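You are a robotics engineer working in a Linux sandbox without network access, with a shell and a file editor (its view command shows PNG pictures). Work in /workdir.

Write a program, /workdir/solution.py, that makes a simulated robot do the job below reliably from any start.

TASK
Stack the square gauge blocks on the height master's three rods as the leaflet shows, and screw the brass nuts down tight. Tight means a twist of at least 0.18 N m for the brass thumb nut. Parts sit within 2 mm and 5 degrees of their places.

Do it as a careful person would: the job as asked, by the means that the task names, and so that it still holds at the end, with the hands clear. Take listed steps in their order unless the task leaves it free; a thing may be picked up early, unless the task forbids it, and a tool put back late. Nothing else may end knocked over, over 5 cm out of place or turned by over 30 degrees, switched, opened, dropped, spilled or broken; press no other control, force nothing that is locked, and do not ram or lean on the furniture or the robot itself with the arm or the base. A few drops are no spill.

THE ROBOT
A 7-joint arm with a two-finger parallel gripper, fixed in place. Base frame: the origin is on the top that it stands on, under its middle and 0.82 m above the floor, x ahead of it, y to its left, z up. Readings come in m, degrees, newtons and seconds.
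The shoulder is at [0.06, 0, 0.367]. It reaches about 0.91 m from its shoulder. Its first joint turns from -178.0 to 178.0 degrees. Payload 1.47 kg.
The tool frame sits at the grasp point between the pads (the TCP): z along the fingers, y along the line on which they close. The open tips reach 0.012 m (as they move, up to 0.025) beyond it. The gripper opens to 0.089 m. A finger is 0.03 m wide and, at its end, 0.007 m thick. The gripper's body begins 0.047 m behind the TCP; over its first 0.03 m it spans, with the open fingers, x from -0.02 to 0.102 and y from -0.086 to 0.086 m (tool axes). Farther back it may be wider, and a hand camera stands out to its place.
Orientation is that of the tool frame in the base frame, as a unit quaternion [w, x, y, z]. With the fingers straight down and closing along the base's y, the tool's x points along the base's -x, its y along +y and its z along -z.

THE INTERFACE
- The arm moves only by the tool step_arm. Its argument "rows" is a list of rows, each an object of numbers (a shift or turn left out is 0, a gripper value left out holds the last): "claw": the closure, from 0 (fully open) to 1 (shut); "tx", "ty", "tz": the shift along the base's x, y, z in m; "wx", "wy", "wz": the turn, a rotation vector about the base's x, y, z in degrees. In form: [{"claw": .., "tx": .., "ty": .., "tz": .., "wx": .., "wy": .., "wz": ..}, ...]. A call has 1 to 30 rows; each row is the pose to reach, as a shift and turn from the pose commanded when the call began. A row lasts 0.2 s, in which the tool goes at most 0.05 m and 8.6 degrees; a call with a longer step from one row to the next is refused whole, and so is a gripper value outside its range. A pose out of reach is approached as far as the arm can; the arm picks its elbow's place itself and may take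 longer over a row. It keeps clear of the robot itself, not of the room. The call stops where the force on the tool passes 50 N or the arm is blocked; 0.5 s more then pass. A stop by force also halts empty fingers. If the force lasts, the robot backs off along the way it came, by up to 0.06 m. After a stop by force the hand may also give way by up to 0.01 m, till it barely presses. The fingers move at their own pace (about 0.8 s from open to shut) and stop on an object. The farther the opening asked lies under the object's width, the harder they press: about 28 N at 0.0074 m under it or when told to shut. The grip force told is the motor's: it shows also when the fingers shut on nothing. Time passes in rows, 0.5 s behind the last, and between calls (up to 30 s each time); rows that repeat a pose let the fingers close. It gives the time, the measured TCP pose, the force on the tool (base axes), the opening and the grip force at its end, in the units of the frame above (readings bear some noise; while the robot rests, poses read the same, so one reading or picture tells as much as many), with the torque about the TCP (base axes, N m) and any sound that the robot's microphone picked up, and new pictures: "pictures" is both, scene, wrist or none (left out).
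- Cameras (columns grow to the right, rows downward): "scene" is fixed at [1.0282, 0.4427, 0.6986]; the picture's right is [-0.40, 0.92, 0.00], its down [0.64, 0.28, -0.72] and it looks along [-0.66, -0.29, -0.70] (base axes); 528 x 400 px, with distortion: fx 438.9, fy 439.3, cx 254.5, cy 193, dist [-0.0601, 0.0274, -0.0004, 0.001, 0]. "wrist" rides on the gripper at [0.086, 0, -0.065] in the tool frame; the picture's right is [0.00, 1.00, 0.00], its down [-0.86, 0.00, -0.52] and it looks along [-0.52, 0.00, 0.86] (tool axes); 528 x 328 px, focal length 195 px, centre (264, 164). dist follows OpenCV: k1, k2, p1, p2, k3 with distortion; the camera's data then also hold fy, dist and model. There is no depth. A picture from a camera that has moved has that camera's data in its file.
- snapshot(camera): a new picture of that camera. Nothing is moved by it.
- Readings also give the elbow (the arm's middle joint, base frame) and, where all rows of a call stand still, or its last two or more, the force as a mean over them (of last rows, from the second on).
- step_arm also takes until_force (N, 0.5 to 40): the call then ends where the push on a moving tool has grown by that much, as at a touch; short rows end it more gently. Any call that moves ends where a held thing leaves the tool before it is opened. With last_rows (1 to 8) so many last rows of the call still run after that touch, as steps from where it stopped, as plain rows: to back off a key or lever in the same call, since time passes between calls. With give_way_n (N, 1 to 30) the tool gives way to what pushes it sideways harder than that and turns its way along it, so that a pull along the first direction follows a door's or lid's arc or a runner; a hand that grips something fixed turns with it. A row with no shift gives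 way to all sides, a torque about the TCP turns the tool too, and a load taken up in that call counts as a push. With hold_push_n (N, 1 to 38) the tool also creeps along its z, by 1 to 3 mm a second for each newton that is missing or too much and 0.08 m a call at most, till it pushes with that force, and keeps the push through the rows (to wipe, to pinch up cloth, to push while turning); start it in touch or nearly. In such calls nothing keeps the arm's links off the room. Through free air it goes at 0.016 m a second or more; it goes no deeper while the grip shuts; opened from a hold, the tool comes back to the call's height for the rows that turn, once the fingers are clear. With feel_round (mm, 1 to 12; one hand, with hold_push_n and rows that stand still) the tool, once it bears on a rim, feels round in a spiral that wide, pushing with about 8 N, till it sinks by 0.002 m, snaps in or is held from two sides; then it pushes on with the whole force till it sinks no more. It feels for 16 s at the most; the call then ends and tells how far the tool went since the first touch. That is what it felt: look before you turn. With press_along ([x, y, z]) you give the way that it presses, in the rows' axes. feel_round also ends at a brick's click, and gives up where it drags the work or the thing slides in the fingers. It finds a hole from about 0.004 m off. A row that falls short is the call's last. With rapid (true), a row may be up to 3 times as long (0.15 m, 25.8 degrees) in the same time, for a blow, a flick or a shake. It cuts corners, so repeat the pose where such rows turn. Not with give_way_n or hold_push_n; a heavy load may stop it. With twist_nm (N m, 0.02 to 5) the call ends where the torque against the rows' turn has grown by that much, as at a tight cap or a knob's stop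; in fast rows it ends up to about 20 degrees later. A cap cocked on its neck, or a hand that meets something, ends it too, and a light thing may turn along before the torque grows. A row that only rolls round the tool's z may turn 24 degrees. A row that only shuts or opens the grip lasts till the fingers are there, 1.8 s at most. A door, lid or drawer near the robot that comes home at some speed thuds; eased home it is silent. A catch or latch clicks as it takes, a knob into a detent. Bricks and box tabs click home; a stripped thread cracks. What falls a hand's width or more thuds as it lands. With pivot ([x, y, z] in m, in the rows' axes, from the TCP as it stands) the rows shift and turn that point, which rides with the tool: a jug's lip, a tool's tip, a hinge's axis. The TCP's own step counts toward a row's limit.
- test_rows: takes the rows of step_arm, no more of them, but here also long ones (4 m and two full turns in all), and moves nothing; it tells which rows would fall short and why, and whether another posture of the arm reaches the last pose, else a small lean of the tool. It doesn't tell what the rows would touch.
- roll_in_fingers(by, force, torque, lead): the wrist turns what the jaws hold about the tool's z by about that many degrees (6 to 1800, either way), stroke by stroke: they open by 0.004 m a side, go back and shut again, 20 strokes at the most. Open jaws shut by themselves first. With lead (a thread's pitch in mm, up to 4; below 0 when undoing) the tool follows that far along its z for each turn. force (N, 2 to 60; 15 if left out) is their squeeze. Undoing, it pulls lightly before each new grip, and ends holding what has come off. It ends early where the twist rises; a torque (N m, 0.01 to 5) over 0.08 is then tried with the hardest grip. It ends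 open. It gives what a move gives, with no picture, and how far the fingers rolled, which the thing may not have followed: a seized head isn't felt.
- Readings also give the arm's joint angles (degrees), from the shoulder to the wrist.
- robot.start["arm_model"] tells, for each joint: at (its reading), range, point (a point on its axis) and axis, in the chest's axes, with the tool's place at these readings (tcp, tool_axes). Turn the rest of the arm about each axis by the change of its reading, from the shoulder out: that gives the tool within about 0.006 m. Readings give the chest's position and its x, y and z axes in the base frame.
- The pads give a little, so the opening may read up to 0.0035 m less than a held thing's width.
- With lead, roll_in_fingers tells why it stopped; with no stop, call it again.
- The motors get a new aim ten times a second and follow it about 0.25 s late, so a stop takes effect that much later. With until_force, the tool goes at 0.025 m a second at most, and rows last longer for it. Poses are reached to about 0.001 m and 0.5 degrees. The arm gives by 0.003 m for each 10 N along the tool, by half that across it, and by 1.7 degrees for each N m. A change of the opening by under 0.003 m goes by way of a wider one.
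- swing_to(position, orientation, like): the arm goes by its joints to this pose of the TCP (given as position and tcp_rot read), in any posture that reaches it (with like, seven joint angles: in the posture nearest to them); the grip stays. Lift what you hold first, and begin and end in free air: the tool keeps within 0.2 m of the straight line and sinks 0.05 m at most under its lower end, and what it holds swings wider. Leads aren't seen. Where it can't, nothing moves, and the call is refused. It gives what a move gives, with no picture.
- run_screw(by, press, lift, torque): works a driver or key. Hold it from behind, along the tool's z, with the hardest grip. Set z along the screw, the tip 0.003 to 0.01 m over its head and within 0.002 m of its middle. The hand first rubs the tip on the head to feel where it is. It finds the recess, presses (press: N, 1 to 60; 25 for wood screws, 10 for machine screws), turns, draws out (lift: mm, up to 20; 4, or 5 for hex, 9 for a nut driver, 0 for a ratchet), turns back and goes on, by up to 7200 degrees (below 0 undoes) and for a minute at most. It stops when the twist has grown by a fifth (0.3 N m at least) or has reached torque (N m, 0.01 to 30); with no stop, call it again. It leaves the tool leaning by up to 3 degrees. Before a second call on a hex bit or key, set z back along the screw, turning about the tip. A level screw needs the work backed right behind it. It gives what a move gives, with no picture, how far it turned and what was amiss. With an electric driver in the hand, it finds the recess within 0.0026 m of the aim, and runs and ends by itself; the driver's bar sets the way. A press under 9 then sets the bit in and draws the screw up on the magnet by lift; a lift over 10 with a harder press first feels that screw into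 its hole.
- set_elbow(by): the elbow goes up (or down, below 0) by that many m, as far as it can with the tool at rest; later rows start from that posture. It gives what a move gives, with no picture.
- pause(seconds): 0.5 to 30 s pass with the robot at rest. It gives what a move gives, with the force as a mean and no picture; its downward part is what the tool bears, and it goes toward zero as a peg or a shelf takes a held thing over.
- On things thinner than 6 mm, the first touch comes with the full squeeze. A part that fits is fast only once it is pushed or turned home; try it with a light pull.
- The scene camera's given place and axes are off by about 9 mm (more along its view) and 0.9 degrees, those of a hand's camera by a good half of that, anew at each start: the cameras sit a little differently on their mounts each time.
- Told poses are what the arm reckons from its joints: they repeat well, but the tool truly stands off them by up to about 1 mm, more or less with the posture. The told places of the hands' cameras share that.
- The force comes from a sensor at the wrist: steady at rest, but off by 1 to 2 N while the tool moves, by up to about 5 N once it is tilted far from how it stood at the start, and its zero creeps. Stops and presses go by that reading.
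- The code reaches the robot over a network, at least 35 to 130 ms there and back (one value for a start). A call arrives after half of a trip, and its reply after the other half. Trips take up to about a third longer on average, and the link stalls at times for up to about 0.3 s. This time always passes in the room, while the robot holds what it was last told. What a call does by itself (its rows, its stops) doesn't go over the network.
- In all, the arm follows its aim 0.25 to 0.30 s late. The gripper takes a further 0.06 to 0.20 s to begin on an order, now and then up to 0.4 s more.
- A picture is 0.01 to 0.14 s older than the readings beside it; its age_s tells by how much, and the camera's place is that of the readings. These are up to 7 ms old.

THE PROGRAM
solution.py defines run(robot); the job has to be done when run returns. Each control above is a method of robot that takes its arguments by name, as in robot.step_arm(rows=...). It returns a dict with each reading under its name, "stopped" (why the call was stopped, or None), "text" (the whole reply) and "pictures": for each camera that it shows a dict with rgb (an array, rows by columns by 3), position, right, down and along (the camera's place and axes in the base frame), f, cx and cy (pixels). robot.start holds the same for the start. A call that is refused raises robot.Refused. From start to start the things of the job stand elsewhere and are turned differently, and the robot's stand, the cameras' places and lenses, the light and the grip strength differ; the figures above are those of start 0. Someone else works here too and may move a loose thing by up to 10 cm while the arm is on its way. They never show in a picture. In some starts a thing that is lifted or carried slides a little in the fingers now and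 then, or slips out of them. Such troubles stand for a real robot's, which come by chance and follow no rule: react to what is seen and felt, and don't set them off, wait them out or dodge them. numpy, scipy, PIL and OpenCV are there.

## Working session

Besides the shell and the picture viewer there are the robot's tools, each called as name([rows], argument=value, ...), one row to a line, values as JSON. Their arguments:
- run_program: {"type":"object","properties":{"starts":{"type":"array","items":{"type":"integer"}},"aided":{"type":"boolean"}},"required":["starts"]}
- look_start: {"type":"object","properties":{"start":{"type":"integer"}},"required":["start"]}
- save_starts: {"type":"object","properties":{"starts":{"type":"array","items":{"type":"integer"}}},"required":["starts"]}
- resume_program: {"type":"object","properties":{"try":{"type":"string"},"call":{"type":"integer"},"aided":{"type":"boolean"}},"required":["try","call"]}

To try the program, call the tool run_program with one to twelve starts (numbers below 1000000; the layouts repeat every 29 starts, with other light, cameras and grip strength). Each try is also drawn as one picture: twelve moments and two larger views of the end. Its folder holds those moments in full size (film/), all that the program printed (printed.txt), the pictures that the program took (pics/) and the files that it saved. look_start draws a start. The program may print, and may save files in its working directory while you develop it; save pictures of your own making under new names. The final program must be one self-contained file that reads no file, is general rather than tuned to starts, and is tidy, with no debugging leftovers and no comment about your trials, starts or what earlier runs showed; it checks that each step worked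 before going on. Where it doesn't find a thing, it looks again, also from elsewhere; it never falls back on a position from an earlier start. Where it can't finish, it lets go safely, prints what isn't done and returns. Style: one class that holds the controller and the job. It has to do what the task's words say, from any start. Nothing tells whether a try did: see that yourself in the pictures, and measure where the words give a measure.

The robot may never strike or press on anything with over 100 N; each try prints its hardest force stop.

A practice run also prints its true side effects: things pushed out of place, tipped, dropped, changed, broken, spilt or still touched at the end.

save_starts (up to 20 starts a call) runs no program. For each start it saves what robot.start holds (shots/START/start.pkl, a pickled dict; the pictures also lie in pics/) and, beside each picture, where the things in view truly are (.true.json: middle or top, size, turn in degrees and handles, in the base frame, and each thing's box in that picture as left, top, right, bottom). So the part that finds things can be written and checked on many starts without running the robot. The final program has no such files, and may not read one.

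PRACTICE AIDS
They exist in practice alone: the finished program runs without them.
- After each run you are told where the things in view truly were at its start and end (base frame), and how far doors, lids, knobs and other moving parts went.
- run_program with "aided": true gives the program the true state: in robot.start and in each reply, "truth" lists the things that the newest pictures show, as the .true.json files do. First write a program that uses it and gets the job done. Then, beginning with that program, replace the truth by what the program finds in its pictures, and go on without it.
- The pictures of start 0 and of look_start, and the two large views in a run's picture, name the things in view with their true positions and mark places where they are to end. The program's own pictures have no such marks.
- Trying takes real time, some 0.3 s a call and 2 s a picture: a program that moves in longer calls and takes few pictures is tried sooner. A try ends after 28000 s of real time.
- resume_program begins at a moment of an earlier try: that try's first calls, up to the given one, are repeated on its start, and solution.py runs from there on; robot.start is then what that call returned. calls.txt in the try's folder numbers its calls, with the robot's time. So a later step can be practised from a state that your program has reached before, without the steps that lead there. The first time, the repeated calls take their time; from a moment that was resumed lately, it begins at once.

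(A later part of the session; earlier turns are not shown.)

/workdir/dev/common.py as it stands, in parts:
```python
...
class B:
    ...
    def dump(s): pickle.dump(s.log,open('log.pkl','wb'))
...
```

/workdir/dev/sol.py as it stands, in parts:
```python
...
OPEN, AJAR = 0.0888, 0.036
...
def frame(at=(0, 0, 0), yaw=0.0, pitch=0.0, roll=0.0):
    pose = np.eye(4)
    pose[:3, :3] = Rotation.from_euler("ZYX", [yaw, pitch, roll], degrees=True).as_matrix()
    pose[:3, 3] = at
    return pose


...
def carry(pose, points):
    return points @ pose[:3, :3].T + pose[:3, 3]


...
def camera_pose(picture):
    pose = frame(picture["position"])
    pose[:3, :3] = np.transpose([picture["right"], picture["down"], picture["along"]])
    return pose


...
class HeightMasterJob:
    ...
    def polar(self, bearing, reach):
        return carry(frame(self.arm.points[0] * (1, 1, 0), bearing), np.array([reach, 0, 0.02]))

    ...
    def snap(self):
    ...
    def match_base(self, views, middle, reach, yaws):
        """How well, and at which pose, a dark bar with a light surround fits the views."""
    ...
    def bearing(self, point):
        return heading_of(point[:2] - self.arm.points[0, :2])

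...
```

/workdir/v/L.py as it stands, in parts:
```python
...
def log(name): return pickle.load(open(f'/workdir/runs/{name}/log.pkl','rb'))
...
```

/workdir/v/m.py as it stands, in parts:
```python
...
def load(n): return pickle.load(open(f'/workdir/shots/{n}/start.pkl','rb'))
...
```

```bash
cd /workdir; sed -n 830,1240p dev/sol.py
```

```text
        if score < 0.3:
            raise RuntimeError("the height master's base is no longer to be seen")
        self.fit_base(views)
        self.rod_shifts[:] = 0
        for part in self.parts:
            if part.on_rod:
                part.pose = self.base @ inv(before) @ part.pose
        self.map_room()

    def find_leaflet(self, views):
        """Place the leaflet, adding views from high up for as long as it does not show."""
        bearings = list(self.bearing(self.base[:3, 3]) + np.array([45, 0, -45, 90]))
        while (match := self.match_leaflet(views))[0] < 3.5:
            if not bearings:
                raise RuntimeError("the leaflet is not to be seen")
            bearing = bearings.pop(0)
            for heading in (-60, 60):
                views += self.look(self.polar(bearing, 0.45), bearing + heading, 31, 0.42)
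        self.leaflet = match[1]
        self.map_room()

    def match_leaflet(self, views):
        """How well, and at which pose, the brass nuts that are printed on the leaning leaflet fit the views."""
        step, lean = 0.005, frame(roll=-LEAFLET_LEAN)
        grid = level_grid(self.base[:3, 3], 0.65, step)
        spots = carry(lean, np.insert(PRINTED_NUTS, 1, 0, axis=1))
        tints = [np.minimum(view.rgb[..., 0], 1.3 * view.rgb[..., 1]) - view.rgb[..., 2] for view in views]
        tints = [cv2.GaussianBlur(np.clip(tint - 20, 0, 50), (0, 0), 1.5) for tint in tints]
        layers = [np.sqrt(np.nan_to_num(np.nanmedian([self.sample(view, tint, grid + spot * UP)
                                                      for view, tint in zip(views, tints)], axis=0))) for spot in spots]
        found = []
        for yaw in range(360):
            score = np.mean([cv2.warpAffine(layer, np.array([[1, 0, -x], [0, 1, -y]]), layer.shape)
                             for layer, (x, y, _) in zip(layers, carry(frame(yaw=yaw), spots) / step)], axis=0)
            found.append((score.max(), yaw, *grid.reshape(-1, 3)[score.argmax(), :2]))
        score, yaw, x, y = max(found)
        return score, frame((x, y, 0), yaw)

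    def dark_dots(self, view, middle, reach):
        """Hole-sized dark dots on the level plane about `middle`: their pixels and how marked they are."""
        grid = level_grid(middle, reach + 0.012, 0.001)
        plan = read(view.grey, self.pixels(view, grid)) + 10
        soft = np.exp(cv2.GaussianBlur(np.log(plan), (7, 7), 1.3))
        ring = np.min([np.roll(soft, by, (0, 1)) for by in
                       ((8, 0), (-8, 0), (0, 8), (0, -8), (6, 6), (6, -6), (-6, 6), (-6, -6))], axis=0)
        depth = np.nan_to_num(np.log(ring / soft))
        peaks = np.argwhere(((depth > 0.06) & (depth == maximum_filter(depth, 11)))[8:-8, 8:-8]) + 8
        dots = np.zeros((len(peaks), 3))
        for dot, (row, col) in zip(dots, peaks):
            near = np.s_[row - 6:row + 7, col - 6:col + 7]
            weight = np.nan_to_num(np.maximum(0.6 * ring[row, col] + 0.4 * soft[row, col] - plan[near], 0)) + 1e-9
            dot[:] = np.average(grid[near].reshape(-1, 3), axis=0, weights=weight.ravel())
        return self.pixels(view, dots), depth[tuple(peaks.T)]

    def find_holes(self, views, gate):
        """Places at the heights of the parts' tops on which dark dots of several views agree, surest first."""
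        for view in views:
            if view.dots is None:
                eye = self.eye(view)
                view.dots, view.marked = self.dark_dots(view, (*eye[:2], 0.022), min(1.4 * eye[2], 0.45))
        views = [view for view in views if len(view.dots)]
        seeds = [np.zeros((0, 3))]
        for view, height in product(views, np.arange(0.009, 0.052, max(0.0025, gate / 2))):
            points = self.at_height(view, view.dots, height)
            seeds.append(points[self.in_sight(view, points)])
        seeds = np.vstack(seeds)
        support, chances, nearest = np.zeros(len(seeds)), np.ones(len(seeds)), []
        for view in views:
            coarseness = norm(seeds - self.eye(view), axis=1) / view.focal
            miss, index = cKDTree(view.dots).query(self.pixels(view, seeds))
            miss *= coarseness / (gate + coarseness / 2)
            weight = self.in_sight(view, seeds) * np.minimum(0.0013 / coarseness, 1)
            support += weight * np.maximum(1 - miss ** 2, 0) * np.minimum(view.marked[index] / 0.2, 1)
            chances += weight
            nearest.append(np.where((miss < 1) & (weight > 0), index, -1))
        score, nearest, holes = support / chances, np.transpose(nearest), []
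        while score.max(initial=0) > 0.25:
            best = score.argmax()
            seen = [(view, view.dots[index]) for view, index in zip(views, nearest[best]) if index >= 0]
            if len(seen) > 1:
                holes.append(Record(at=seeds[best], score=score[best], seen=seen))
            score[((nearest == nearest[best]) & (nearest >= 0)).sum(1) > 0.4 * (nearest >= 0).sum(1)] = 0
            score[norm(seeds[:, :2] - seeds[best, :2], axis=1) < 0.02] = 0
        return holes

    def adjust(self, marks, calibrate=False, noise=0.4):
        """Move the marks, and the camera on its mount if asked, till the marks fall where they were seen."""
        spread = np.array([0.004, 0.004, 0.008, 0.5, 0.5, 0.5])
        sightings = {}
        for index, mark in enumerate(marks):
            for view, pixel in mark.seen:
                sightings.setdefault(id(view), []).append((view, index, pixel))
        groups = [(group[0][0], [entry[1] for entry in group], np.array([entry[2] for entry in group]))
                  for group in sightings.values()]

        def misfit(values):
            if calibrate:
                self.lens = frame(values[:3] * spread[:3], *values[3:6] * spread[3:])
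            points = values[6:].reshape(-1, 3) / 1000
            return np.concatenate([values[:6] * noise] + [(self.pixels(view, points[indices]) - pixels).ravel()
                                                          for view, indices, pixels in groups])

        lens = np.r_[self.lens[:3, 3], Rotation.from_matrix(self.lens[:3, :3]).as_euler("ZYX", degrees=True)]
        values = np.r_[lens / spread, np.ravel([mark.at for mark in marks]) * 1000]
        values = least_squares(misfit, values, loss="soft_l1", f_scale=noise, max_nfev=25).x
        misfit(values)
        for mark, at in zip(marks, values[6:].reshape(-1, 3) / 1000):
            mark.at = at

    def well_seen(self, at, views):
        """Whether these views show a place closely, and from sides far enough apart to tell its height."""
        rays = np.array([self.eye(view) - at for view in views if self.in_sight(view, at[None])[0]]).reshape(-1, 3)
        if (norm(rays, axis=1) < 0.33).sum() < 2 or len(rays) < 3:
            return False
        slopes, weights = rays[:, :2] / rays[:, 2:], (0.2 / norm(rays, axis=1)) ** 2
        return weights @ norm(slopes - np.average(slopes, axis=0, weights=weights), axis=1) ** 2 > 0.2

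    def inspect(self, at, views, distance=0.21):
        """Add views of a place, each from a side that is still missing, till it is well seen."""
        if self.well_seen(at, views):
            return
        sides = [(self.bearing(at) + heading, tilt) for heading in range(-135, 181, 45) for tilt in (5, 31, 50)]
        sides = [(side, viewpoint[0]) for side in sides if (viewpoint := self.viewpoint(at, *side, distance))]
        for _ in range(min(5, len(sides))):
            rays = [self.eye(view) - at for view in views if self.in_sight(view, at[None])[0]]
            rays = np.array([ray / norm(ray) for ray in rays if norm(ray) < 0.33]).reshape(-1, 3)
            worth = [norm(rays + (pose @ self.mount)[:3, 2], axis=1).min(initial=0.6)
                     - norm(turn_between(self.tool, pose)) / 900 - 2 * (pose @ self.mount)[2, 3] for _, pose in sides]
            views += self.look(at, *sides.pop(int(np.argmax(worth)))[0], distance)
            if self.well_seen(at, views):
                return

    def appearance(self, hole):
        """The tone of a top against the table round it, and its yellowness, in the views with the least glint."""
        circle = np.array([carry(frame(yaw=yaw), np.array([1.0, 0, 0])) for yaw in range(0, 360, 15)])
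        looks = []
        for view, _ in hole.seen:
            red, green, blue = np.nanmedian(read(view.rgb, self.pixels(view, hole.at + 0.0085 * circle)), axis=0)
            around = np.vstack([hole.at * (1, 1, 0) + radius * circle for radius in (0.04, 0.06)])
            table = np.nanpercentile(self.sample(view, view.grey, around), 70)
            looks.append(((red + green + blue) / 3 / table, (red - blue) / (red + 1)))
        tones, yellows = np.transpose(looks)
        return np.nanpercentile(tones, 25), np.nanpercentile(yellows, 75)

    def take_stock(self, views, calibrate=False):
        """Look closely at every hole that the views hint at, and tell the parts apart by height and colour."""
        loose = [part for part in self.parts if not part.on_rod]
        for hole in self.find_holes(views, 0.003):
            known = any(part.pose is not None and norm(part.pose[:2, 3] - hole.at[:2]) < 0.005 for part in loose)
            if hole.score > 0.35 and not known:
                self.inspect(hole.at, views)
        holes = [hole for hole in self.find_holes(views, 0.002) if hole.score > 0.4 and len(hole.seen) > 2]
        self.adjust(holes, calibrate)
        for part in loose:
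            if part.pose is not None:
                same = [hole for hole in holes if norm(part.pose[:2, 3] - hole.at[:2]) < 0.005]
                holes = [hole for hole in holes if not any(hole is other for other in same)]
                if not same and self.well_seen(carry(part.pose, UP * part.size[2] / 2), views):
                    self.lose(part)
        missing = [part for part in loose if part.pose is None]
        misfit = np.zeros((len(holes), len(missing)))
        for row, hole in zip(misfit, holes):
            tone, yellow = self.appearance(hole)
            row[:] = [((hole.at[2] - part.size[2] / 2 - part.bore) / 0.0012) ** 2
                      + (np.log(tone / LOOKS[part.kind][0]) / 0.2) ** 2
                      + ((yellow - LOOKS[part.kind][1]) / 0.2) ** 2 + (1 - hole.score) * 5 for part in missing]
        for row, column in zip(*linear_sum_assignment(np.minimum(np.nan_to_num(misfit, nan=15), 15))):
            if misfit[row, column] < 15:
                hole, part = holes[row], missing[column]
                part.pose = frame((*hole.at[:2], part.size[2] / 2))
                self.fit_yaw(part, [view for view, _ in hole.seen])
        self.map_room()

    def match_number(self, views, block, middle, reach):
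        """How well, and in which pose, the views show the block on its side, by the number that is then on top."""
        step = 0.0005
        grid, pattern = level_grid((*middle[:2], BLOCK_WIDTH), reach + 0.01, step), printed_number(block, step)
        plan = np.log(np.nanmedian([self.sample(view, view.grey, grid) for view in views], axis=0) + 30)
        taken = cKDTree(self.cloud[:, :2]).query(grid[::4, ::4, :2], distance_upper_bound=0.005)[0] < 1
        free = np.isfinite(plan) & ~taken.repeat(4, 0).repeat(4, 1)[:len(grid), :len(grid)]
        plan, free = np.nan_to_num(plan - np.nanmean(plan)), cv2.erode(free.astype(np.float32), np.ones((9, 9)))
        size, window, found = plan.shape, pattern.shape[::-1], []
        for yaw in range(0, 360, 5):
            turn = cv2.getRotationMatrix2D((np.array(size) - 1) / 2, yaw, 1)
            turned = cv2.warpAffine(plan, turn, size)
            spread = cv2.blur(turned ** 2, window) - cv2.blur(turned, window) ** 2
            score = cv2.filter2D(turned, -1, pattern) / np.sqrt(spread + 0.03 ** 2) * cv2.warpAffine(free, turn, size)
            row, column = np.unravel_index(score.argmax(), size)
            at = grid[0, 0, :2] + step * cv2.invertAffineTransform(turn) @ (column, row, 1)
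            found.append((score.max(), yaw, *at))
        score, yaw, x, y = max(found)
        return score, frame((x, y, BLOCK_WIDTH / 2), yaw, roll=-90)

    def find_toppled(self, block, views, middle):
        """Look for a block that lies on its side near `middle`; gives whether it is found."""
        score, pose = self.match_number(views, block, middle, 0.15)
        if score < 0.52:
            return False
        at = np.r_[pose[:2, 3], BLOCK_WIDTH]
        close = []
        self.inspect(at, close, 0.16)
        score, pose = self.match_number(close or views, block, at, 0.008)
        if score < 0.6:
            return False
        level = box(pose @ frame(roll=90), block.size[[0, 2, 1]])
        block.pose = self.fit_outline(close or views, level, ((0.0016, 10), (0.0005, 2.5)))[1] @ frame(roll=-90)
        self.map_room()
        return True

    def fit_yaw(self, part, views):
        if not part.is_nut:
            part.pose = self.fit_outline(views, part, ((0, 45), (0, 4)))[1]

    def search(self, part):
        """Look for a part with fresh eyes: round where it was last, then over the whole table."""
        middle = carry(self.base, 0.02 * UP)
        bearing, reach = self.bearing(middle), norm(middle[:2] - self.arm.points[0, :2])
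        places = [] if part.last_seen is None else [np.r_[part.last_seen[:2], 0.02]]
        places += [self.polar(bearing + swing, far) for swing, far in
                   ((0, reach), (0, 0.25), (0, 0.65), (20, 0.5), (-18, 0.5), (35, 0.25), (-35, 0.25), (15, 0.7))]
        for place in places:
            views = []
            self.inspect(place, views)
            if views and (part.is_nut or not self.find_toppled(part, views, place)):
                self.take_stock(views)
            if part.pose is not None:
                return
        raise RuntimeError(f"the {self.name(part)} is not to be found")

    def look_again(self, part):
        """Check from close by that a part still lies where it was, and renew its pose."""
        view = self.snap()
        bore = carry(part.pose, UP * part.bore)
        dots, marked = self.dark_dots(view, bore, 0.002)
        if marked.max(initial=0) < 0.12:
            self.lose(part)
            return False
        part.pose = shifted(part.pose, self.at_height(view, dots[marked.argmax()], bore[2]) - bore)
        self.fit_yaw(part, [view])
        return True

    def held_edges(self, view, drop):
        """The edges on the held part's top if it has slid down by `drop`, as a pattern of unit strength."""
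        strip = level_grid((0, 0, self.held.part.size[2] / 2 - drop), 0.015, 0.0005)[14:-14]
        plan = read(view.grey, self.pixels(view, carry(view.told @ inv(self.mount) @ self.held.pose, strip)))
        edges = np.sqrt(np.hypot(*np.gradient(np.log(plan + 20))))
        return (edges - edges.mean()) / norm(edges - edges.mean())

    # ----------------------------------------------------------------- the arm

    def note(self, reply):
        self.stopped = reply["stopped"]
        self.tool = frame(reply["position"] + self.bias)
        self.tool[:3, :3] = Rotation.from_quat(np.roll(reply["tcp_rot"], -1)).as_matrix()
        self.joints, self.gap = np.array(reply["joint angles"]), reply["finger_gap"]
        self.force, self.squeeze = np.array(reply["wrist_force"]), reply["finger_force"]

    def moved(self, reply):
        """Take in a move's reply; gives whether the move ran through with its load."""
        self.note(reply)
        if self.held and self.gap < self.held.width - 0.0015:
            self.held.part.last_seen, self.held = self.held_pose()[:3, 3], None
            return False
        return not self.stopped

    def step(self, rows, **guards):
        return self.moved(self.robot.step_arm(rows=[dict(row, claw=self.claw) for row in rows], **guards))

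    def set_gap(self, gap):
        claw = float(np.clip(1 - gap / OPEN, 0, 1))
        if claw != self.claw:
            self.claw = claw
            self.step([{}])

    def nudge(self, shift=(0, 0, 0), turn=(0, 0, 0), pace=0.04, turn_pace=8, **guards):
        """Move in a straight line by this shift and turn; gives whether the move ran through."""
        count = int(np.ceil(max(norm(shift) / pace, norm(turn) / turn_pace, 1)))
        return self.step([dict(zip(("tx", "ty", "tz", "wx", "wy", "wz"), (np.r_[shift, turn] * row / count).tolist()))
                          for row in range(1, count + 1)], **guards)

    def glide(self, pose, **guards):
        """Move in a straight line to a pose; gives whether the tool got there."""
        through = self.nudge((pose - self.tool)[:3, 3], turn_between(self.tool, pose), **guards)
        return through and norm((pose - self.tool)[:3, 3]) < 0.004

    def approach(self, access):
        hover = shifted(access.pose, access.way_out)
        loaded = self.held is not None
        if self.travel(hover, access.joints):
            return True
        if loaded == (self.held is not None):
            self.unreachable.append(hover)
        return False

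    def travel(self, pose, joints):
        """Go to a pose, rising first, and coming down and leaning over last, as far as it takes to stay clear.

        The arm swings by its joints where it can, and else moves in a straight line.
        """
        origin, origin_joints, risen = self.tool, self.joints, 0
        leans = [0, tilt_of(pose) - 20] if tilt_of(pose) > 30 else [0]
        routes = sorted(product(HOPS, HOPS, leans), key=lambda route: route[0] + route[1] + route[2] / 1000)
        for straight, (rise, drop, lean) in product((False, True), routes):
            up, over = shifted(origin, rise * UP), shifted(pose, drop * UP) @ frame(pitch=-lean)
            start, end = self.follow(origin_joints, up) if rise else origin_joints, self.follow(joints, over)
            if rise < risen or start is None or end is None:
                continue
            way = self.straight_way(start, over) if straight else self.swing_way(start, end)
            if not self.way_is_clear(way) or lean and not self.way_is_clear(self.swing_way(end, joints)):
                continue
            if rise > risen and not self.glide(up):
                return False
            risen = rise
            try:
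                arrived = self.glide(over) if straight else self.swing(over, end)
            except self.robot.Refused:
                continue
            return arrived and (not (drop or lean) or self.glide(pose)) and norm((self.tool - pose)[:3, 3]) < 0.005
        return False

    def swing(self, pose, joints):
        quaternion = np.roll(Rotation.from_matrix(pose[:3, :3]).as_quat(), 1)
        return self.moved(self.robot.swing_to(position=(pose[:3, 3] - self.bias).tolist(),
                                              orientation=quaternion.tolist(), like=joints.tolist()))

    @staticmethod
    def swing_way(start, end):
        return list(np.linspace(start, end, int(np.clip(np.abs(end - start).max() / 3, 12, 60))))

    def straight_way(self, joints, pose):
        """The joint angles along a straight move to `pose`; none if the arm cannot make it."""
        start, way = self.chain(joints)[0], [joints]
        for share in np.linspace(0.04, 1, 25):
            between = shifted(start, share * (pose - start)[:3, 3])
            between[:3, :3] = Rotation.from_rotvec(share * turn_between(start, pose), True).as_matrix() @ start[:3, :3]
            way.append(self.follow(way[-1], between))
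            if way[-1] is None:
                return []
        return way

    def way_is_clear(self, way):
        """Whether hand, load and forearm stay clear of the room on a way that is given as joint angles."""
        poses = [self.chain(joints)[0] for joints in way]
        heights = [pose[2, 3] for pose in poses]
        if not way or min(heights) < min(heights[0], heights[-1]) - 0.045:
            return False
        if not all(map(self.forearm_is_clear, way[1:])):
            return False
        room = [self.clearance(pose, self.gap, self.held) for pose in poses]
        return min(room) >= min(0.022, room[0] - 0.002, room[-1] - 0.002) and min(room) > 0.004

    def forearm_is_clear(self, joints):
        points = self.chain(joints)[1]
        line = np.linspace(points[3], points[5], 16)
        return line[:, 2].min() > FOREARM_ROOM and self.things.query(line)[0].min() > FOREARM_ROOM

    def bearing(self, point):
        return heading_of(point[:2] - self.arm.points[0, :2])

    def chain(self, joints):
        """The tool's pose at these joint angles, and each joint's place and axis."""
        turns = Rotation.from_rotvec(self.arm.axes * (joints - self.arm.at)[:, None], degrees=True).as_matrix()
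        pose, link, points, axes = np.eye(4), np.eye(4), [], []
        for turn, point, axis in zip(turns, self.arm.points, self.arm.axes):
            points.append(carry(pose, point))
            axes.append(pose[:3, :3] @ axis)
            link[:3, :3], link[:3, 3] = turn, point - turn @ point
            pose = pose @ link
        return pose @ self.arm.tool, np.array(points), np.array(axes)

    def jacobian(self, joints, pose):
        """How the tool answers to the joints, and how far it is from `pose`."""
        tool, points, axes = self.chain(joints)
        error = np.r_[(pose - tool)[:3, 3], 0.3 * np.radians(turn_between(tool, pose))]
        return np.c_[np.cross(axes, tool[:3, 3] - points), 0.3 * axes].T, error

    def posture(self, pose):
        """Joint angles for a tool pose, with the elbow up and room left in every joint; None if there are none."""
        bearing = self.bearing(pose[:3, 3])
        low, high = self.arm.limits + np.outer((1, -1), (8, 8, 8, 8, 8, 8, 15))
        joints = np.clip([bearing, 20, 0, 110, 0, 50, wrap(bearing - heading_of(pose[:3, 1]) - 90)], low, high)
        for _ in range(25):
            jacobian, error = self.jacobian(joints, pose)
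            if norm(error) < 3e-4:
                return joints
            ease = np.array([1, 1, 0.1, 1, 0.4, 1, 1])
            for _ in range(2):
                step = ease * (jacobian.T @ np.linalg.solve(jacobian * ease @ jacobian.T + 1e-4 * np.eye(6), error))
                ease = ease * ~((joints <= low) & (step < 0) | (joints >= high) & (step > 0))
            step = np.degrees(step)
            joints = np.clip(joints + step * min(1, 20 / np.abs(step).max()), low, high)
        return None

    def follow(self, joints, pose):
        """The joint angles that a straight move to `pose` leads to; None if a joint comes to its end on the way."""
        for _ in range(15):
            jacobian, error = self.jacobian(joints, pose)
            if norm(error) < 3e-4:
                return joints
            step = np.degrees(jacobian.T @ np.linalg.solve(jacobian @ jacobian.T + 1e-5 * np.eye(6), error))
            joints = joints + step * min(1, 8 / np.abs(step).max())
            if (np.abs(joints - self.arm.limits.mean(0)) > np.ptp(self.arm.limits, axis=0) / 2 - 3).any():
                break
        return None


def run(robot):
    with warnings.catch_warnings():
        warnings.simplefilter("ignore", RuntimeWarning)
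        HeightMasterJob(robot).run()
```

```bash
cd /workdir/runs/028_start64; ls . pics; cat printed.txt; cut -c1-260 calls.txt
```

```text
.:
calls.txt
film
film.png
pics
printed.txt
solution.py

pics:
000_scene.json
000_scene.png
000_wrist.json
000_wrist.png
004_wrist.json
004_wrist.png
006_wrist.json
006_wrist.png
009_wrist.json
009_wrist.png
011_wrist.json
011_wrist.png
014_wrist.json
014_wrist.png
016_wrist.json
016_wrist.png
045_wrist.json
045_wrist.png
047_wrist.json
047_wrist.png
051_wrist.json
051_wrist.png
053_wrist.json
053_wrist.png
Stopped: the leaflet is not to be seen
Not done: 20 mm steel block for rod 1, 30 mm steel block for rod 2, 50 mm steel block for rod 3, 15 mm ceramic block for rod 1, 25 mm ceramic block for rod 2, 35 mm ceramic block for rod 3, 10 mm carbide block for rod 1, 15 mm carbide block for rod 2, 20 mm carbide block for rod 3, brass nut for rod 1, brass nut for rod 2, brass nut for rod 3
1 0.8 s step_arm
2 6.8 s swing_to
3 6.9 s snapshot
4 10.0 s swing_to
5 10.1 s snapshot
6 13.2 s swing_to
7 13.4 s snapshot
8 16.3 s swing_to
9 16.4 s snapshot
10 18.5 s swing_to
11 18.6 s snapshot
12 22.1 s swing_to
13 22.2 s snapshot
14 26.0 s step_arm
15 27.6 s step_arm
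16 29.1 s step_arm
17 30.9 s step_arm
18 33.4 s swing_to
19 35.3 s swing_to
20 38.4 s swing_to
21 38.5 s snapshot
22 43.2 s swing_to
23 43.4 s snapshot
24 49.6 s swing_to
25 49.8 s snapshot
26 54.5 s swing_to
27 54.6 s snapshot
28 62.4 s swing_to
29 63.8 s step_arm
30 66.1 s step_arm
```

View /workdir/runs/028_start64/film.png

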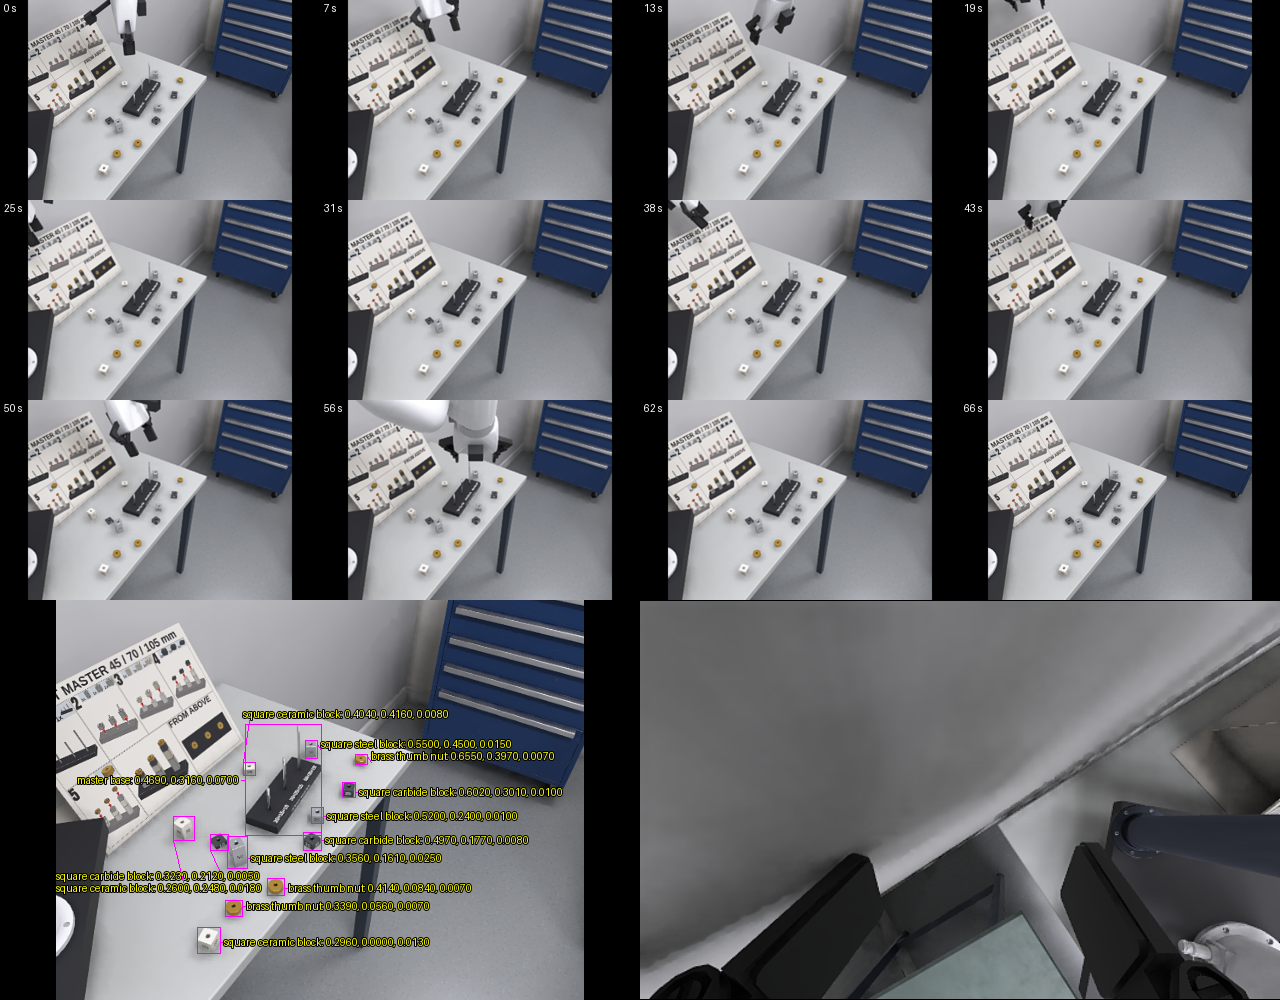

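```bash
cd /workdir/runs/028_start64; ls film; python -c "
import cv2,glob,numpy as np,json
fs=sorted(glob.glob('pics/*_wrist.png'))
ims=[cv2.putText(cv2.imread(f),f[5:8],(5,20),0,0.7,(0,0,255),2) for f in fs]
while len(ims)%3: ims.append(ims[0]*0)
cv2.imwrite('/workdir/v/a.png',np.vstack([np.hstack(ims[i:i+3]) for i in range(0,len(ims),3)]))
for f in fs:
    j=json.load(open(f[:-3]+'json')); print(f, j.get('position'), j.get('along'))
"; cat /workdir/v/t8.py
```

```text
00_0s.png
01_7s.png
02_13s.png
03_19s.png
04_25s.png
05_31s.png
06_38s.png
07_43s.png
08_50s.png
09_56s.png
10_62s.png
11_66s.png
pics/000_wrist.png [0.3286, 0.2038, 0.3958] [0.5203, -0.0015, -0.854]
pics/004_wrist.png [0.4398, 0.2051, 0.4376] [-0.062, 0.0906, -0.994]
pics/006_wrist.png [0.4519, 0.2671, 0.4375] [-0.0868, -0.064, -0.9941]
pics/009_wrist.png [0.3895, 0.2795, 0.4379] [0.0639, -0.09, -0.9939]
pics/011_wrist.png [0.0968, 0.4492, 0.4395] [0.0025, -0.0039, -1.0]
pics/014_wrist.png [0.2278, 0.556, 0.4395] [-0.0008, -0.0049, -1.0]
pics/016_wrist.png [0.2114, 0.3034, 0.4237] [-0.2765, -0.0162, -0.9609]
pics/045_wrist.png [0.26, 0.4029, 0.44] [-0.0006, -0.0008, -1.0]
pics/047_wrist.png [0.2596, 0.4038, 0.4401] [0.0016, 0.0009, -1.0]
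pics/051_wrist.png [0.4863, 0.1423, 0.4403] [-0.0003, 0.0022, -1.0]
pics/053_wrist.png [0.4865, 0.1443, 0.4397] [0.0036, -0.0025, -1.0]
from L import *
from sol import *
warnings.simplefilter('ignore')
def job(D):
    class R:
        start=D['start']; Refused=KeyError
        def snapshot(s,camera): return s.rep
    r=R(); j=HeightMasterJob(r); j.lens=D['lens']; j.base=D['base']; return j,r
def view(j,r,e):
    r.rep=e['reply']; j.tool=camera_pose(r.rep['pictures']['wrist'])@inv(j.mount); j.gap=e['gap']; return j.snap()
if __name__=='__main__':
  for name in sys.argv[1:]:
    D=log(name); j,r=job(D); print(name,'lens',j.lens[:3,3]*1000,Rotation.from_matrix(j.lens[:3,:3]).as_rotvec(degrees=True),'base',j.base[:2,3],heading_of(j.base[:3,0]))
    for e in D['log']:
        if e['call']=='snapshot' and 'held_hole' in e['stack']:
            v=view(j,r,e); p=j.parts[e['part']]
            pose=j.tool@e['held']; bore=carry(pose,UP*(p.size[2]/2-.0008)); px=j.hole_near(v,bore,.015)
            h=None if px is None else (carry(inv(pose),j.at_height(v,px,bore[2]))[:2]*1000).round(2)
            T=[t for t in e['reply']['truth'] if p.kind in t['name'] and norm(t['centre']-pose[:3,3])<.01]
            s=f"{e['part']} dtool {((j.tool-e['tool0'])[:3,3]*1000).round(1)} hole {h} true {(carry(inv(pose),np.array(T[0]['centre']))*1000).round(1) if T else None}"
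            if 'allow_for_slide' in e['stack']: rod=j.rod_pose(p.rod,0)[:2,3]
            print(s)
        if e['call']=='step_arm' and 'lower_over_rod' in e['stack']:
            j.note(e['reply']); pose=j.tool@e['held']; b=carry(pose,-UP*p.size[2]/2)
            print('       ',((b[:2]-rod)*1000).round(1),round((b[2]-RODS[p.rod][1])*1000,1),np.round(j.force,1),'S' if j.stopped else '', 'FEEL' if 'feel_round' in e['kw'] else '')
```

View /workdir/v/a.png

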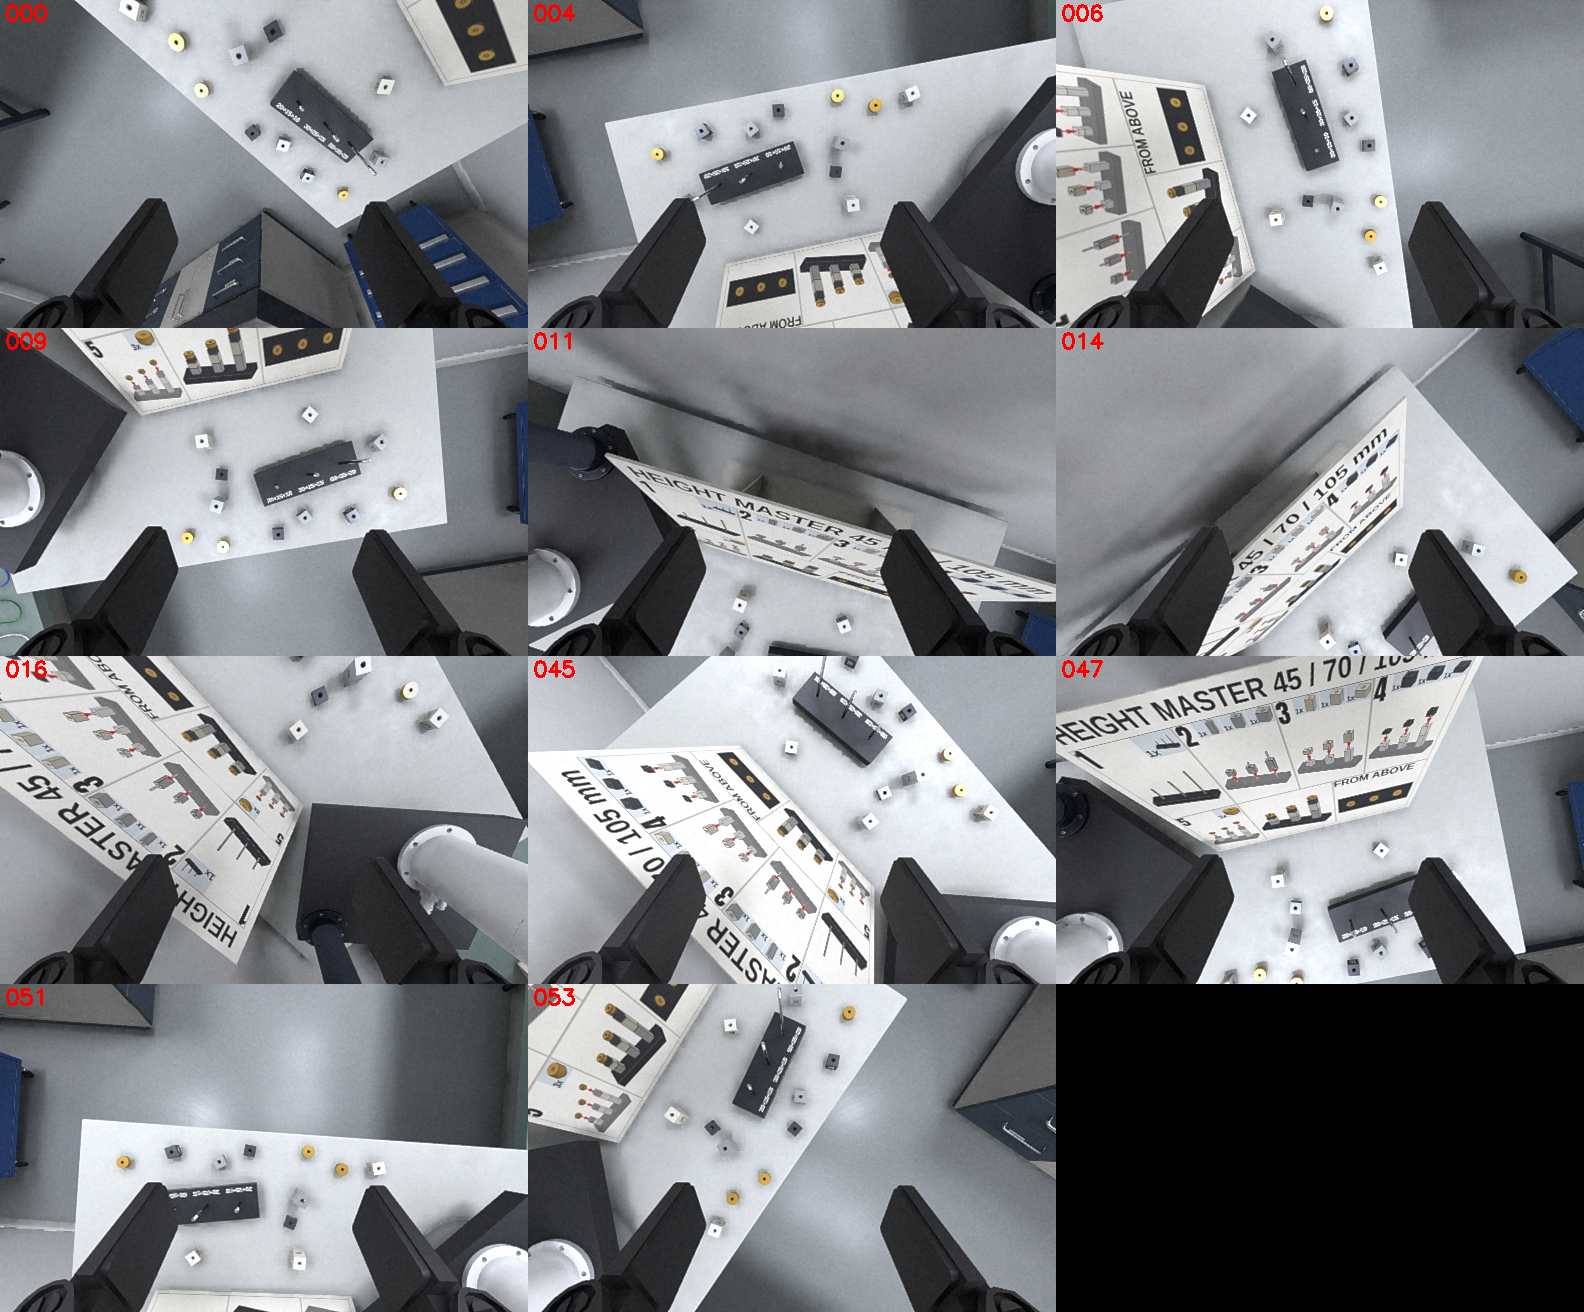

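save_starts(starts=[64])

```text
shots/64: start.pkl, pics/000_scene.true.json, pics/000_wrist.true.json
```

```bash
cd /workdir; ls shots | head -50; cat runs/028_start64/pics/004_wrist.json; cat v/L.py; ls runs | wc -l; du -sh runs; df -h /workdir | tail -1; ls runs/*/log.pkl | wc -l
```

```text
0
1
10
11
12
13
14
15
16
17
18
19
2
20
22
23
25
26
27
28
29
3
31
32
33
34
4
5
6
64
7
8
9
{"position": [0.4398, 0.2051, 0.4376], "right": [-0.8271, -0.562, 0.0004], "down": [-0.5586, 0.8221, 0.1098], "along": [-0.062, 0.0906, -0.994], "f": 195.1, "cx": 264.0, "cy": 164.0, "age_s": 0.04}import sys,pickle,numpy as np; sys.path.insert(0,'/workdir/dev'); sys.path.insert(0,'/workdir/v')
np.set_printoptions(precision=4,suppress=True,linewidth=220)
def log(name): return pickle.load(open(f'/workdir/runs/{name}/log.pkl','rb'))
def show(D,a=0,b=10**9,part=None):
    k=0
    for e in D['log']:
        if e['call']=='say':
            if a<=k<=b and (part is None or last==part): print('      #',e['text'])
            continue
        k+=1; last=e['part']
        if not a<=k<=b or (part is not None and e['part']!=part): continue
        r=e.get('reply',{}); kw=e['kw']
        s=f"{k} p{e['part']} {'/'.join(x[:9] for x in e['stack'][2:] if x not in('step','nudge','<lambda>'))} "
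        if 'rows' in kw:
            w=kw['rows'][-1]; s+=f"[{len(kw['rows'])}] "+','.join(f"{x}={v*(1000 if x[0]=='t' else 1):.1f}" for x,v in w.items() if abs(v*(1000 if x[0]=='t' else 1))>.25 and x!='claw')+' '+','.join(f'{x}={v}' for x,v in kw.items() if x!='rows')
        else: s+=e['call']
        if 'position' in r and e['call']!='snapshot': s+=f" | t{r['time']:.0f} {(np.array(r['position'])*1000).round(1).tolist()} F{np.round(r['wrist_force'],1).tolist()} Mz{r['moment'][2]:.2f} g{r['finger_gap']*1000:.1f} {(r['stopped'] or '')[:60]}"
        if 'refused' in e: s+=' REFUSED '+e['refused'][:80]
        print(s)
if __name__=='__main__':
    show(log(sys.argv[1]),*map(int,sys.argv[2:]))
88
2.9G	runs
/dev/vda        252G  4.6G   77G   6% /
65
```

```bash
cd /workdir/v; cat > t40.py <<'E'
# collect survey views of all runs
from L import *
import glob,os,json,cv2
out={}
for d in sorted(glob.glob('/workdir/runs/*/log.pkl')):
    name=d.split('/')[-2]
    try: D=log(name)
    except Exception as x: print(name,x); continue
    if D.get('base') is None: continue
    S=[e for e in D['log'] if e['call']=='snapshot']
    sv=[e for e in S if 'survey' in e['stack']]
    if len(sv)<8: continue
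    later=[e for e in S if 'survey' not in e['stack'] and e.get('leaflet') is not None]
    if not later: continue
    st=dict(D['start'])
    out[name]=dict(start=st,views=[(e['reply']['pictures']['wrist'],e['stack']) for e in sv[:12]],base=later[0]['base'],leaflet=later[0]['leaflet'],lens=later[0]['lens'])
    print(name,len(sv),later[0]['base'][:2,3],later[0]['leaflet'][:2,3])
pickle.dump(out,open('survey.pkl','wb'))
E
python t40.py; ls -la survey.pkl
```

```text
Traceback (most recent call last):
  File "/workdir/v/t40.py", line 9, in <module>
    if D.get('base') is None: continue
       ^^^^^
AttributeError: 'list' object has no attribute 'get'
ls: cannot access 'survey.pkl': No such file or directory
```

```bash
cd /workdir/v; sed -i "s/if D.get('base') is None: continue/if not isinstance(D,dict) or D.get('base') is None: continue/" t40.py; python t40.py; ls -la survey.pkl
```

```text
014_start0 16 [0.4272 0.1556] [0.3621 0.3906]
014_start3 16 [0.439  0.2619] [0.249  0.3619]
015_start1 18 [ 0.522  -0.2513] [ 0.4268 -0.0164]
015_start10 14 [0.2203 0.3845] [-0.0045  0.4493]
015_start11 18 [ 0.2206 -0.4889] [ 0.3107 -0.2523]
015_start2 16 [ 0.4193 -0.17  ] [0.4542 0.005 ]
015_start4 16 [0.4244 0.2553] [0.3243 0.4154]
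015_start5 16 [0.3875 0.1838] [0.2926 0.3488]
015_start6 14 [0.4686 0.315 ] [0.2635 0.37  ]
015_start7 16 [ 0.2277 -0.4081] [ 0.3977 -0.2784]
015_start8 19 [ 0.2926 -0.4506] [ 0.3526 -0.2405]
015_start9 14 [0.2041 0.3244] [0.0641 0.4494]
022_start12 17 [ 0.4196 -0.2213] [ 0.3746 -0.0262]
022_start16 15 [0.4622 0.2015] [0.2623 0.3515]
022_start19 16 [0.2289 0.4659] [0.0139 0.5109]
022_start3 16 [0.4391 0.262 ] [0.2491 0.3619]
022_start7 16 [ 0.2278 -0.4082] [ 0.3978 -0.2782]
022_start8 20 [ 0.2927 -0.4505] [ 0.3526 -0.2405]
023_start12 17 [ 0.4194 -0.2211] [ 0.3743 -0.0261]
023_start13 18 [0.1264 0.3485] [0.0163 0.4735]
023_start14 17 [0.3904 0.3405] [0.1754 0.4005]
023_start15 14 [0.4161 0.1756] [0.3662 0.3757]
023_start16 15 [0.4622 0.2014] [0.2623 0.3513]
023_start17 16 [0.3629 0.1801] [0.2481 0.3549]
023_start18 14 [0.3724 0.3552] [0.1873 0.4052]
023_start19 16 [0.2289 0.466 ] [0.014 0.511]
023_start20 17 [ 0.4487 -0.2366] [ 0.5187 -0.0117]
023_start4 16 [0.4243 0.2553] [0.3243 0.4154]
023_start6 14 [0.4685 0.3149] [0.2634 0.37  ]
023_start7 16 [ 0.2276 -0.4083] [ 0.3976 -0.2784]
024_start13 17 [0.1262 0.3488] [0.0161 0.4736]
024_start15 14 [0.4161 0.1757] [0.3662 0.3757]
024_start18 16 [0.3725 0.3552] [0.1875 0.4052]
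024_start29 15 [0.4265 0.1556] [0.3615 0.3906]
024_start31 16 [ 0.4195 -0.1697] [0.4493 0.0051]
024_start32 18 [0.438  0.2598] [0.2431 0.3595]
024_start34 16 [0.3873 0.1837] [0.2922 0.3487]
024_start37 18 [ 0.292  -0.4498] [ 0.352  -0.2399]
024_start38 15 [0.2042 0.3263] [0.0694 0.4512]
024_start39 13 [0.2205 0.3848] [-0.0045  0.4497]
024_start40 17 [ 0.2199 -0.4889] [ 0.3152 -0.2536]
024_start7 16 [ 0.2278 -0.408 ] [ 0.3978 -0.2783]
-rw-r--r-- 1 agent agent 310720254 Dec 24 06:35 survey.pkl
```

```bash
cd /workdir/v; cat > t41.py <<'E'
from L import *
from sol import *
import glob,json,os
warnings.simplefilter('ignore')
def pic(f):
    j=json.load(open(f[:-3]+'json')); j['rgb']=cv2.imread(f)[...,::-1].copy(); return j
def mkjob(start):
    class R:
        Refused=KeyError
        def snapshot(s,camera): return {'pictures':{'wrist':s.p}}
    r=R(); r.start=start; return HeightMasterJob(r),r
def mkview(j,r,p):
    r.p=p; j.tool=camera_pose(p)@inv(j.mount); j.gap=OPEN; return j.snap()
def load64():
    st=pickle.load(open('/workdir/shots/64/start.pkl','rb'))
    fs=sorted(glob.glob('/workdir/runs/028_start64/pics/*_wrist.png'))[1:]
    return dict(start=st,views=[(pic(f),[]) for f in fs],base=frame((0.469,0.316,0),0),leaflet=frame((0.2635,0.37,0)))
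if __name__=='__main__':
    A=pickle.load(open('survey.pkl','rb')); A={'64':load64(),**A}
    for name,D in A.items():
        j,r=mkjob(D['start']); V=[mkview(j,r,p) for p,_ in D['views'][:3]]
        scene = camera_pose(D['start']["pictures"]["scene"])
        aim = j.bearing(scene[:3, 3] - scene[:3, 2] * scene[2, 3] / scene[2, 2])
        mid=j.polar(aim,0.43)
        s,p=j.match_base(V,mid,0.3,range(0,180,4))
        s2,p2=j.match_base(V,D['base'][:3,3],0.04,range(0,180,4))
        panel=carry(D['leaflet'],np.array([0.127,0.05,0]))
        s3,p3=j.match_base(V,panel,0.06,range(0,180,4))
        print(name,round(s,2),p[:2,3],'true',round(s2,2),D['base'][:2,3],'panel',round(s3,2),p3[:2,3])
E
python t41.py
```

```text
64 0.8 [0.3345 0.5422] true 0.75 [0.469 0.316] panel 0.15 [0.3485 0.465 ]
014_start0 0.8 [0.4268 0.1617] true 0.8 [0.4272 0.1556] panel 0.62 [0.4563 0.5394]
014_start3 0.65 [0.4356 0.2711] true 0.66 [0.439  0.2619] panel 0.59 [0.3215 0.5201]
015_start1 0.68 [ 0.5224 -0.2444] true 0.69 [ 0.522  -0.2513] panel 0.63 [0.586  0.0513]
015_start10 0.56 [0.2139 0.3901] true 0.54 [0.2203 0.3845] panel 0.49 [-0.059   0.6259]
015_start11 0.72 [ 0.2282 -0.4795] true 0.73 [ 0.2206 -0.4889] panel 0.52 [ 0.4606 -0.3324]
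015_start2 0.84 [ 0.42   -0.1673] true 0.83 [ 0.4193 -0.17  ] panel 0.67 [0.6112 0.064 ]
015_start4 0.74 [0.4197 0.261 ] true 0.74 [0.4244 0.2553] panel 0.65 [0.4019 0.5786]
015_start5 0.79 [0.3911 0.1914] true 0.79 [0.3875 0.1838] panel 0.72 [0.3723 0.5079]
015_start6 0.81 [0.4721 0.3208] true 0.81 [0.4686 0.315 ] panel 0.73 [0.3323 0.5398]
015_start7 0.84 [ 0.2284 -0.4029] true 0.84 [ 0.2277 -0.4081] panel 0.58 [ 0.5589 -0.3508]
015_start8 0.81 [ 0.3022 -0.4436] true 0.81 [ 0.2926 -0.4506] panel 0.63 [ 0.499  -0.3268]
015_start9 0.76 [0.2017 0.3279] true 0.76 [0.2041 0.3244] panel 0.46 [0.0103 0.5653]
022_start12 0.76 [ 0.4202 -0.2122] true 0.77 [ 0.4196 -0.2213] panel 0.61 [0.5348 0.0514]
022_start16 0.63 [0.4674 0.2129] true 0.63 [0.4622 0.2015] panel 0.61 [0.3514 0.4894]
022_start19 0.64 [0.2193 0.4658] true 0.63 [0.2289 0.4659] panel 0.31 [-0.0121  0.6319]
022_start3 0.65 [0.4356 0.2681] true 0.66 [0.4391 0.262 ] panel 0.59 [0.3215 0.52  ]
022_start7 0.84 [ 0.2284 -0.4029] true 0.84 [ 0.2278 -0.4082] panel 0.58 [ 0.5589 -0.3507]
022_start8 0.82 [ 0.3022 -0.4436] true 0.81 [ 0.2927 -0.4505] panel 0.63 [ 0.499  -0.3268]
023_start12 0.75 [ 0.4202 -0.2152] true 0.77 [ 0.4194 -0.2211] panel 0.61 [0.5345 0.0515]
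023_start13 0.75 [0.1289 0.3554] true 0.75 [0.1264 0.3485] panel 0.45 [-0.0025  0.6287]
023_start14 0.74 [0.384  0.3513] true 0.74 [0.3904 0.3405] panel 0.5 [0.2453 0.5467]
023_start15 0.6 [0.4118 0.1812] true 0.59 [0.4161 0.1756] panel 0.31 [0.4252 0.4787]
023_start16 0.64 [0.4674 0.2129] true 0.64 [0.4622 0.2014] panel 0.61 [0.3514 0.4893]
023_start17 0.84 [0.3651 0.1857] true 0.83 [0.3629 0.1801] panel 0.71 [0.321 0.51 ]
023_start18 0.78 [0.3718 0.3634] true 0.78 [0.3724 0.3552] panel 0.7 [0.2328 0.5697]
023_start19 0.64 [0.2193 0.4658] true 0.63 [0.2289 0.466 ] panel 0.3 [-0.012  0.632]
023_start20 0.73 [ 0.4537 -0.2248] true 0.74 [ 0.4487 -0.2366] panel 0.58 [0.6424 0.0352]
023_start4 0.74 [0.4197 0.261 ] true 0.73 [0.4243 0.2553] panel 0.65 [0.402  0.5786]
023_start6 0.81 [0.4721 0.3208] true 0.81 [0.4685 0.3149] panel 0.73 [0.3323 0.5369]
023_start7 0.84 [ 0.2284 -0.4029] true 0.84 [ 0.2276 -0.4083] panel 0.58 [ 0.5588 -0.3508]
024_start13 0.75 [0.1289 0.3554] true 0.75 [0.1262 0.3488] panel 0.45 [-0.0027  0.6288]
024_start15 0.6 [0.4118 0.1812] true 0.59 [0.4161 0.1757] panel 0.31 [0.4283 0.4817]
024_start18 0.78 [0.3718 0.3664] true 0.78 [0.3725 0.3552] panel 0.7 [0.2337 0.5703]
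024_start29 0.76 [0.4251 0.1643] true 0.75 [0.4265 0.1556] panel 0.53 [0.4107 0.5124]
024_start31 0.82 [ 0.4222 -0.1622] true 0.81 [ 0.4195 -0.1697] panel 0.73 [0.6101 0.0739]
024_start32 0.68 [0.4356 0.2648] true 0.68 [0.438  0.2598] panel 0.56 [0.3238 0.5137]
024_start34 0.84 [0.3903 0.19  ] true 0.84 [0.3873 0.1837] panel 0.75 [0.363  0.5079]
024_start37 0.79 [ 0.2988 -0.4453] true 0.79 [ 0.292  -0.4498] panel 0.56 [ 0.4984 -0.3262]
024_start38 0.69 [0.2019 0.3305] true 0.68 [0.2042 0.3263] panel 0.45 [0.0074 0.5722]
024_start39 0.54 [0.214  0.3902] true 0.55 [0.2205 0.3848] panel 0.43 [-0.056   0.5694]
024_start40 0.7 [ 0.2291 -0.4767] true 0.7 [ 0.2199 -0.4889] panel 0.55 [ 0.4603 -0.3257]
024_start7 0.84 [ 0.2284 -0.4029] true 0.84 [ 0.2278 -0.408 ] panel 0.58 [ 0.559  -0.3507]
```

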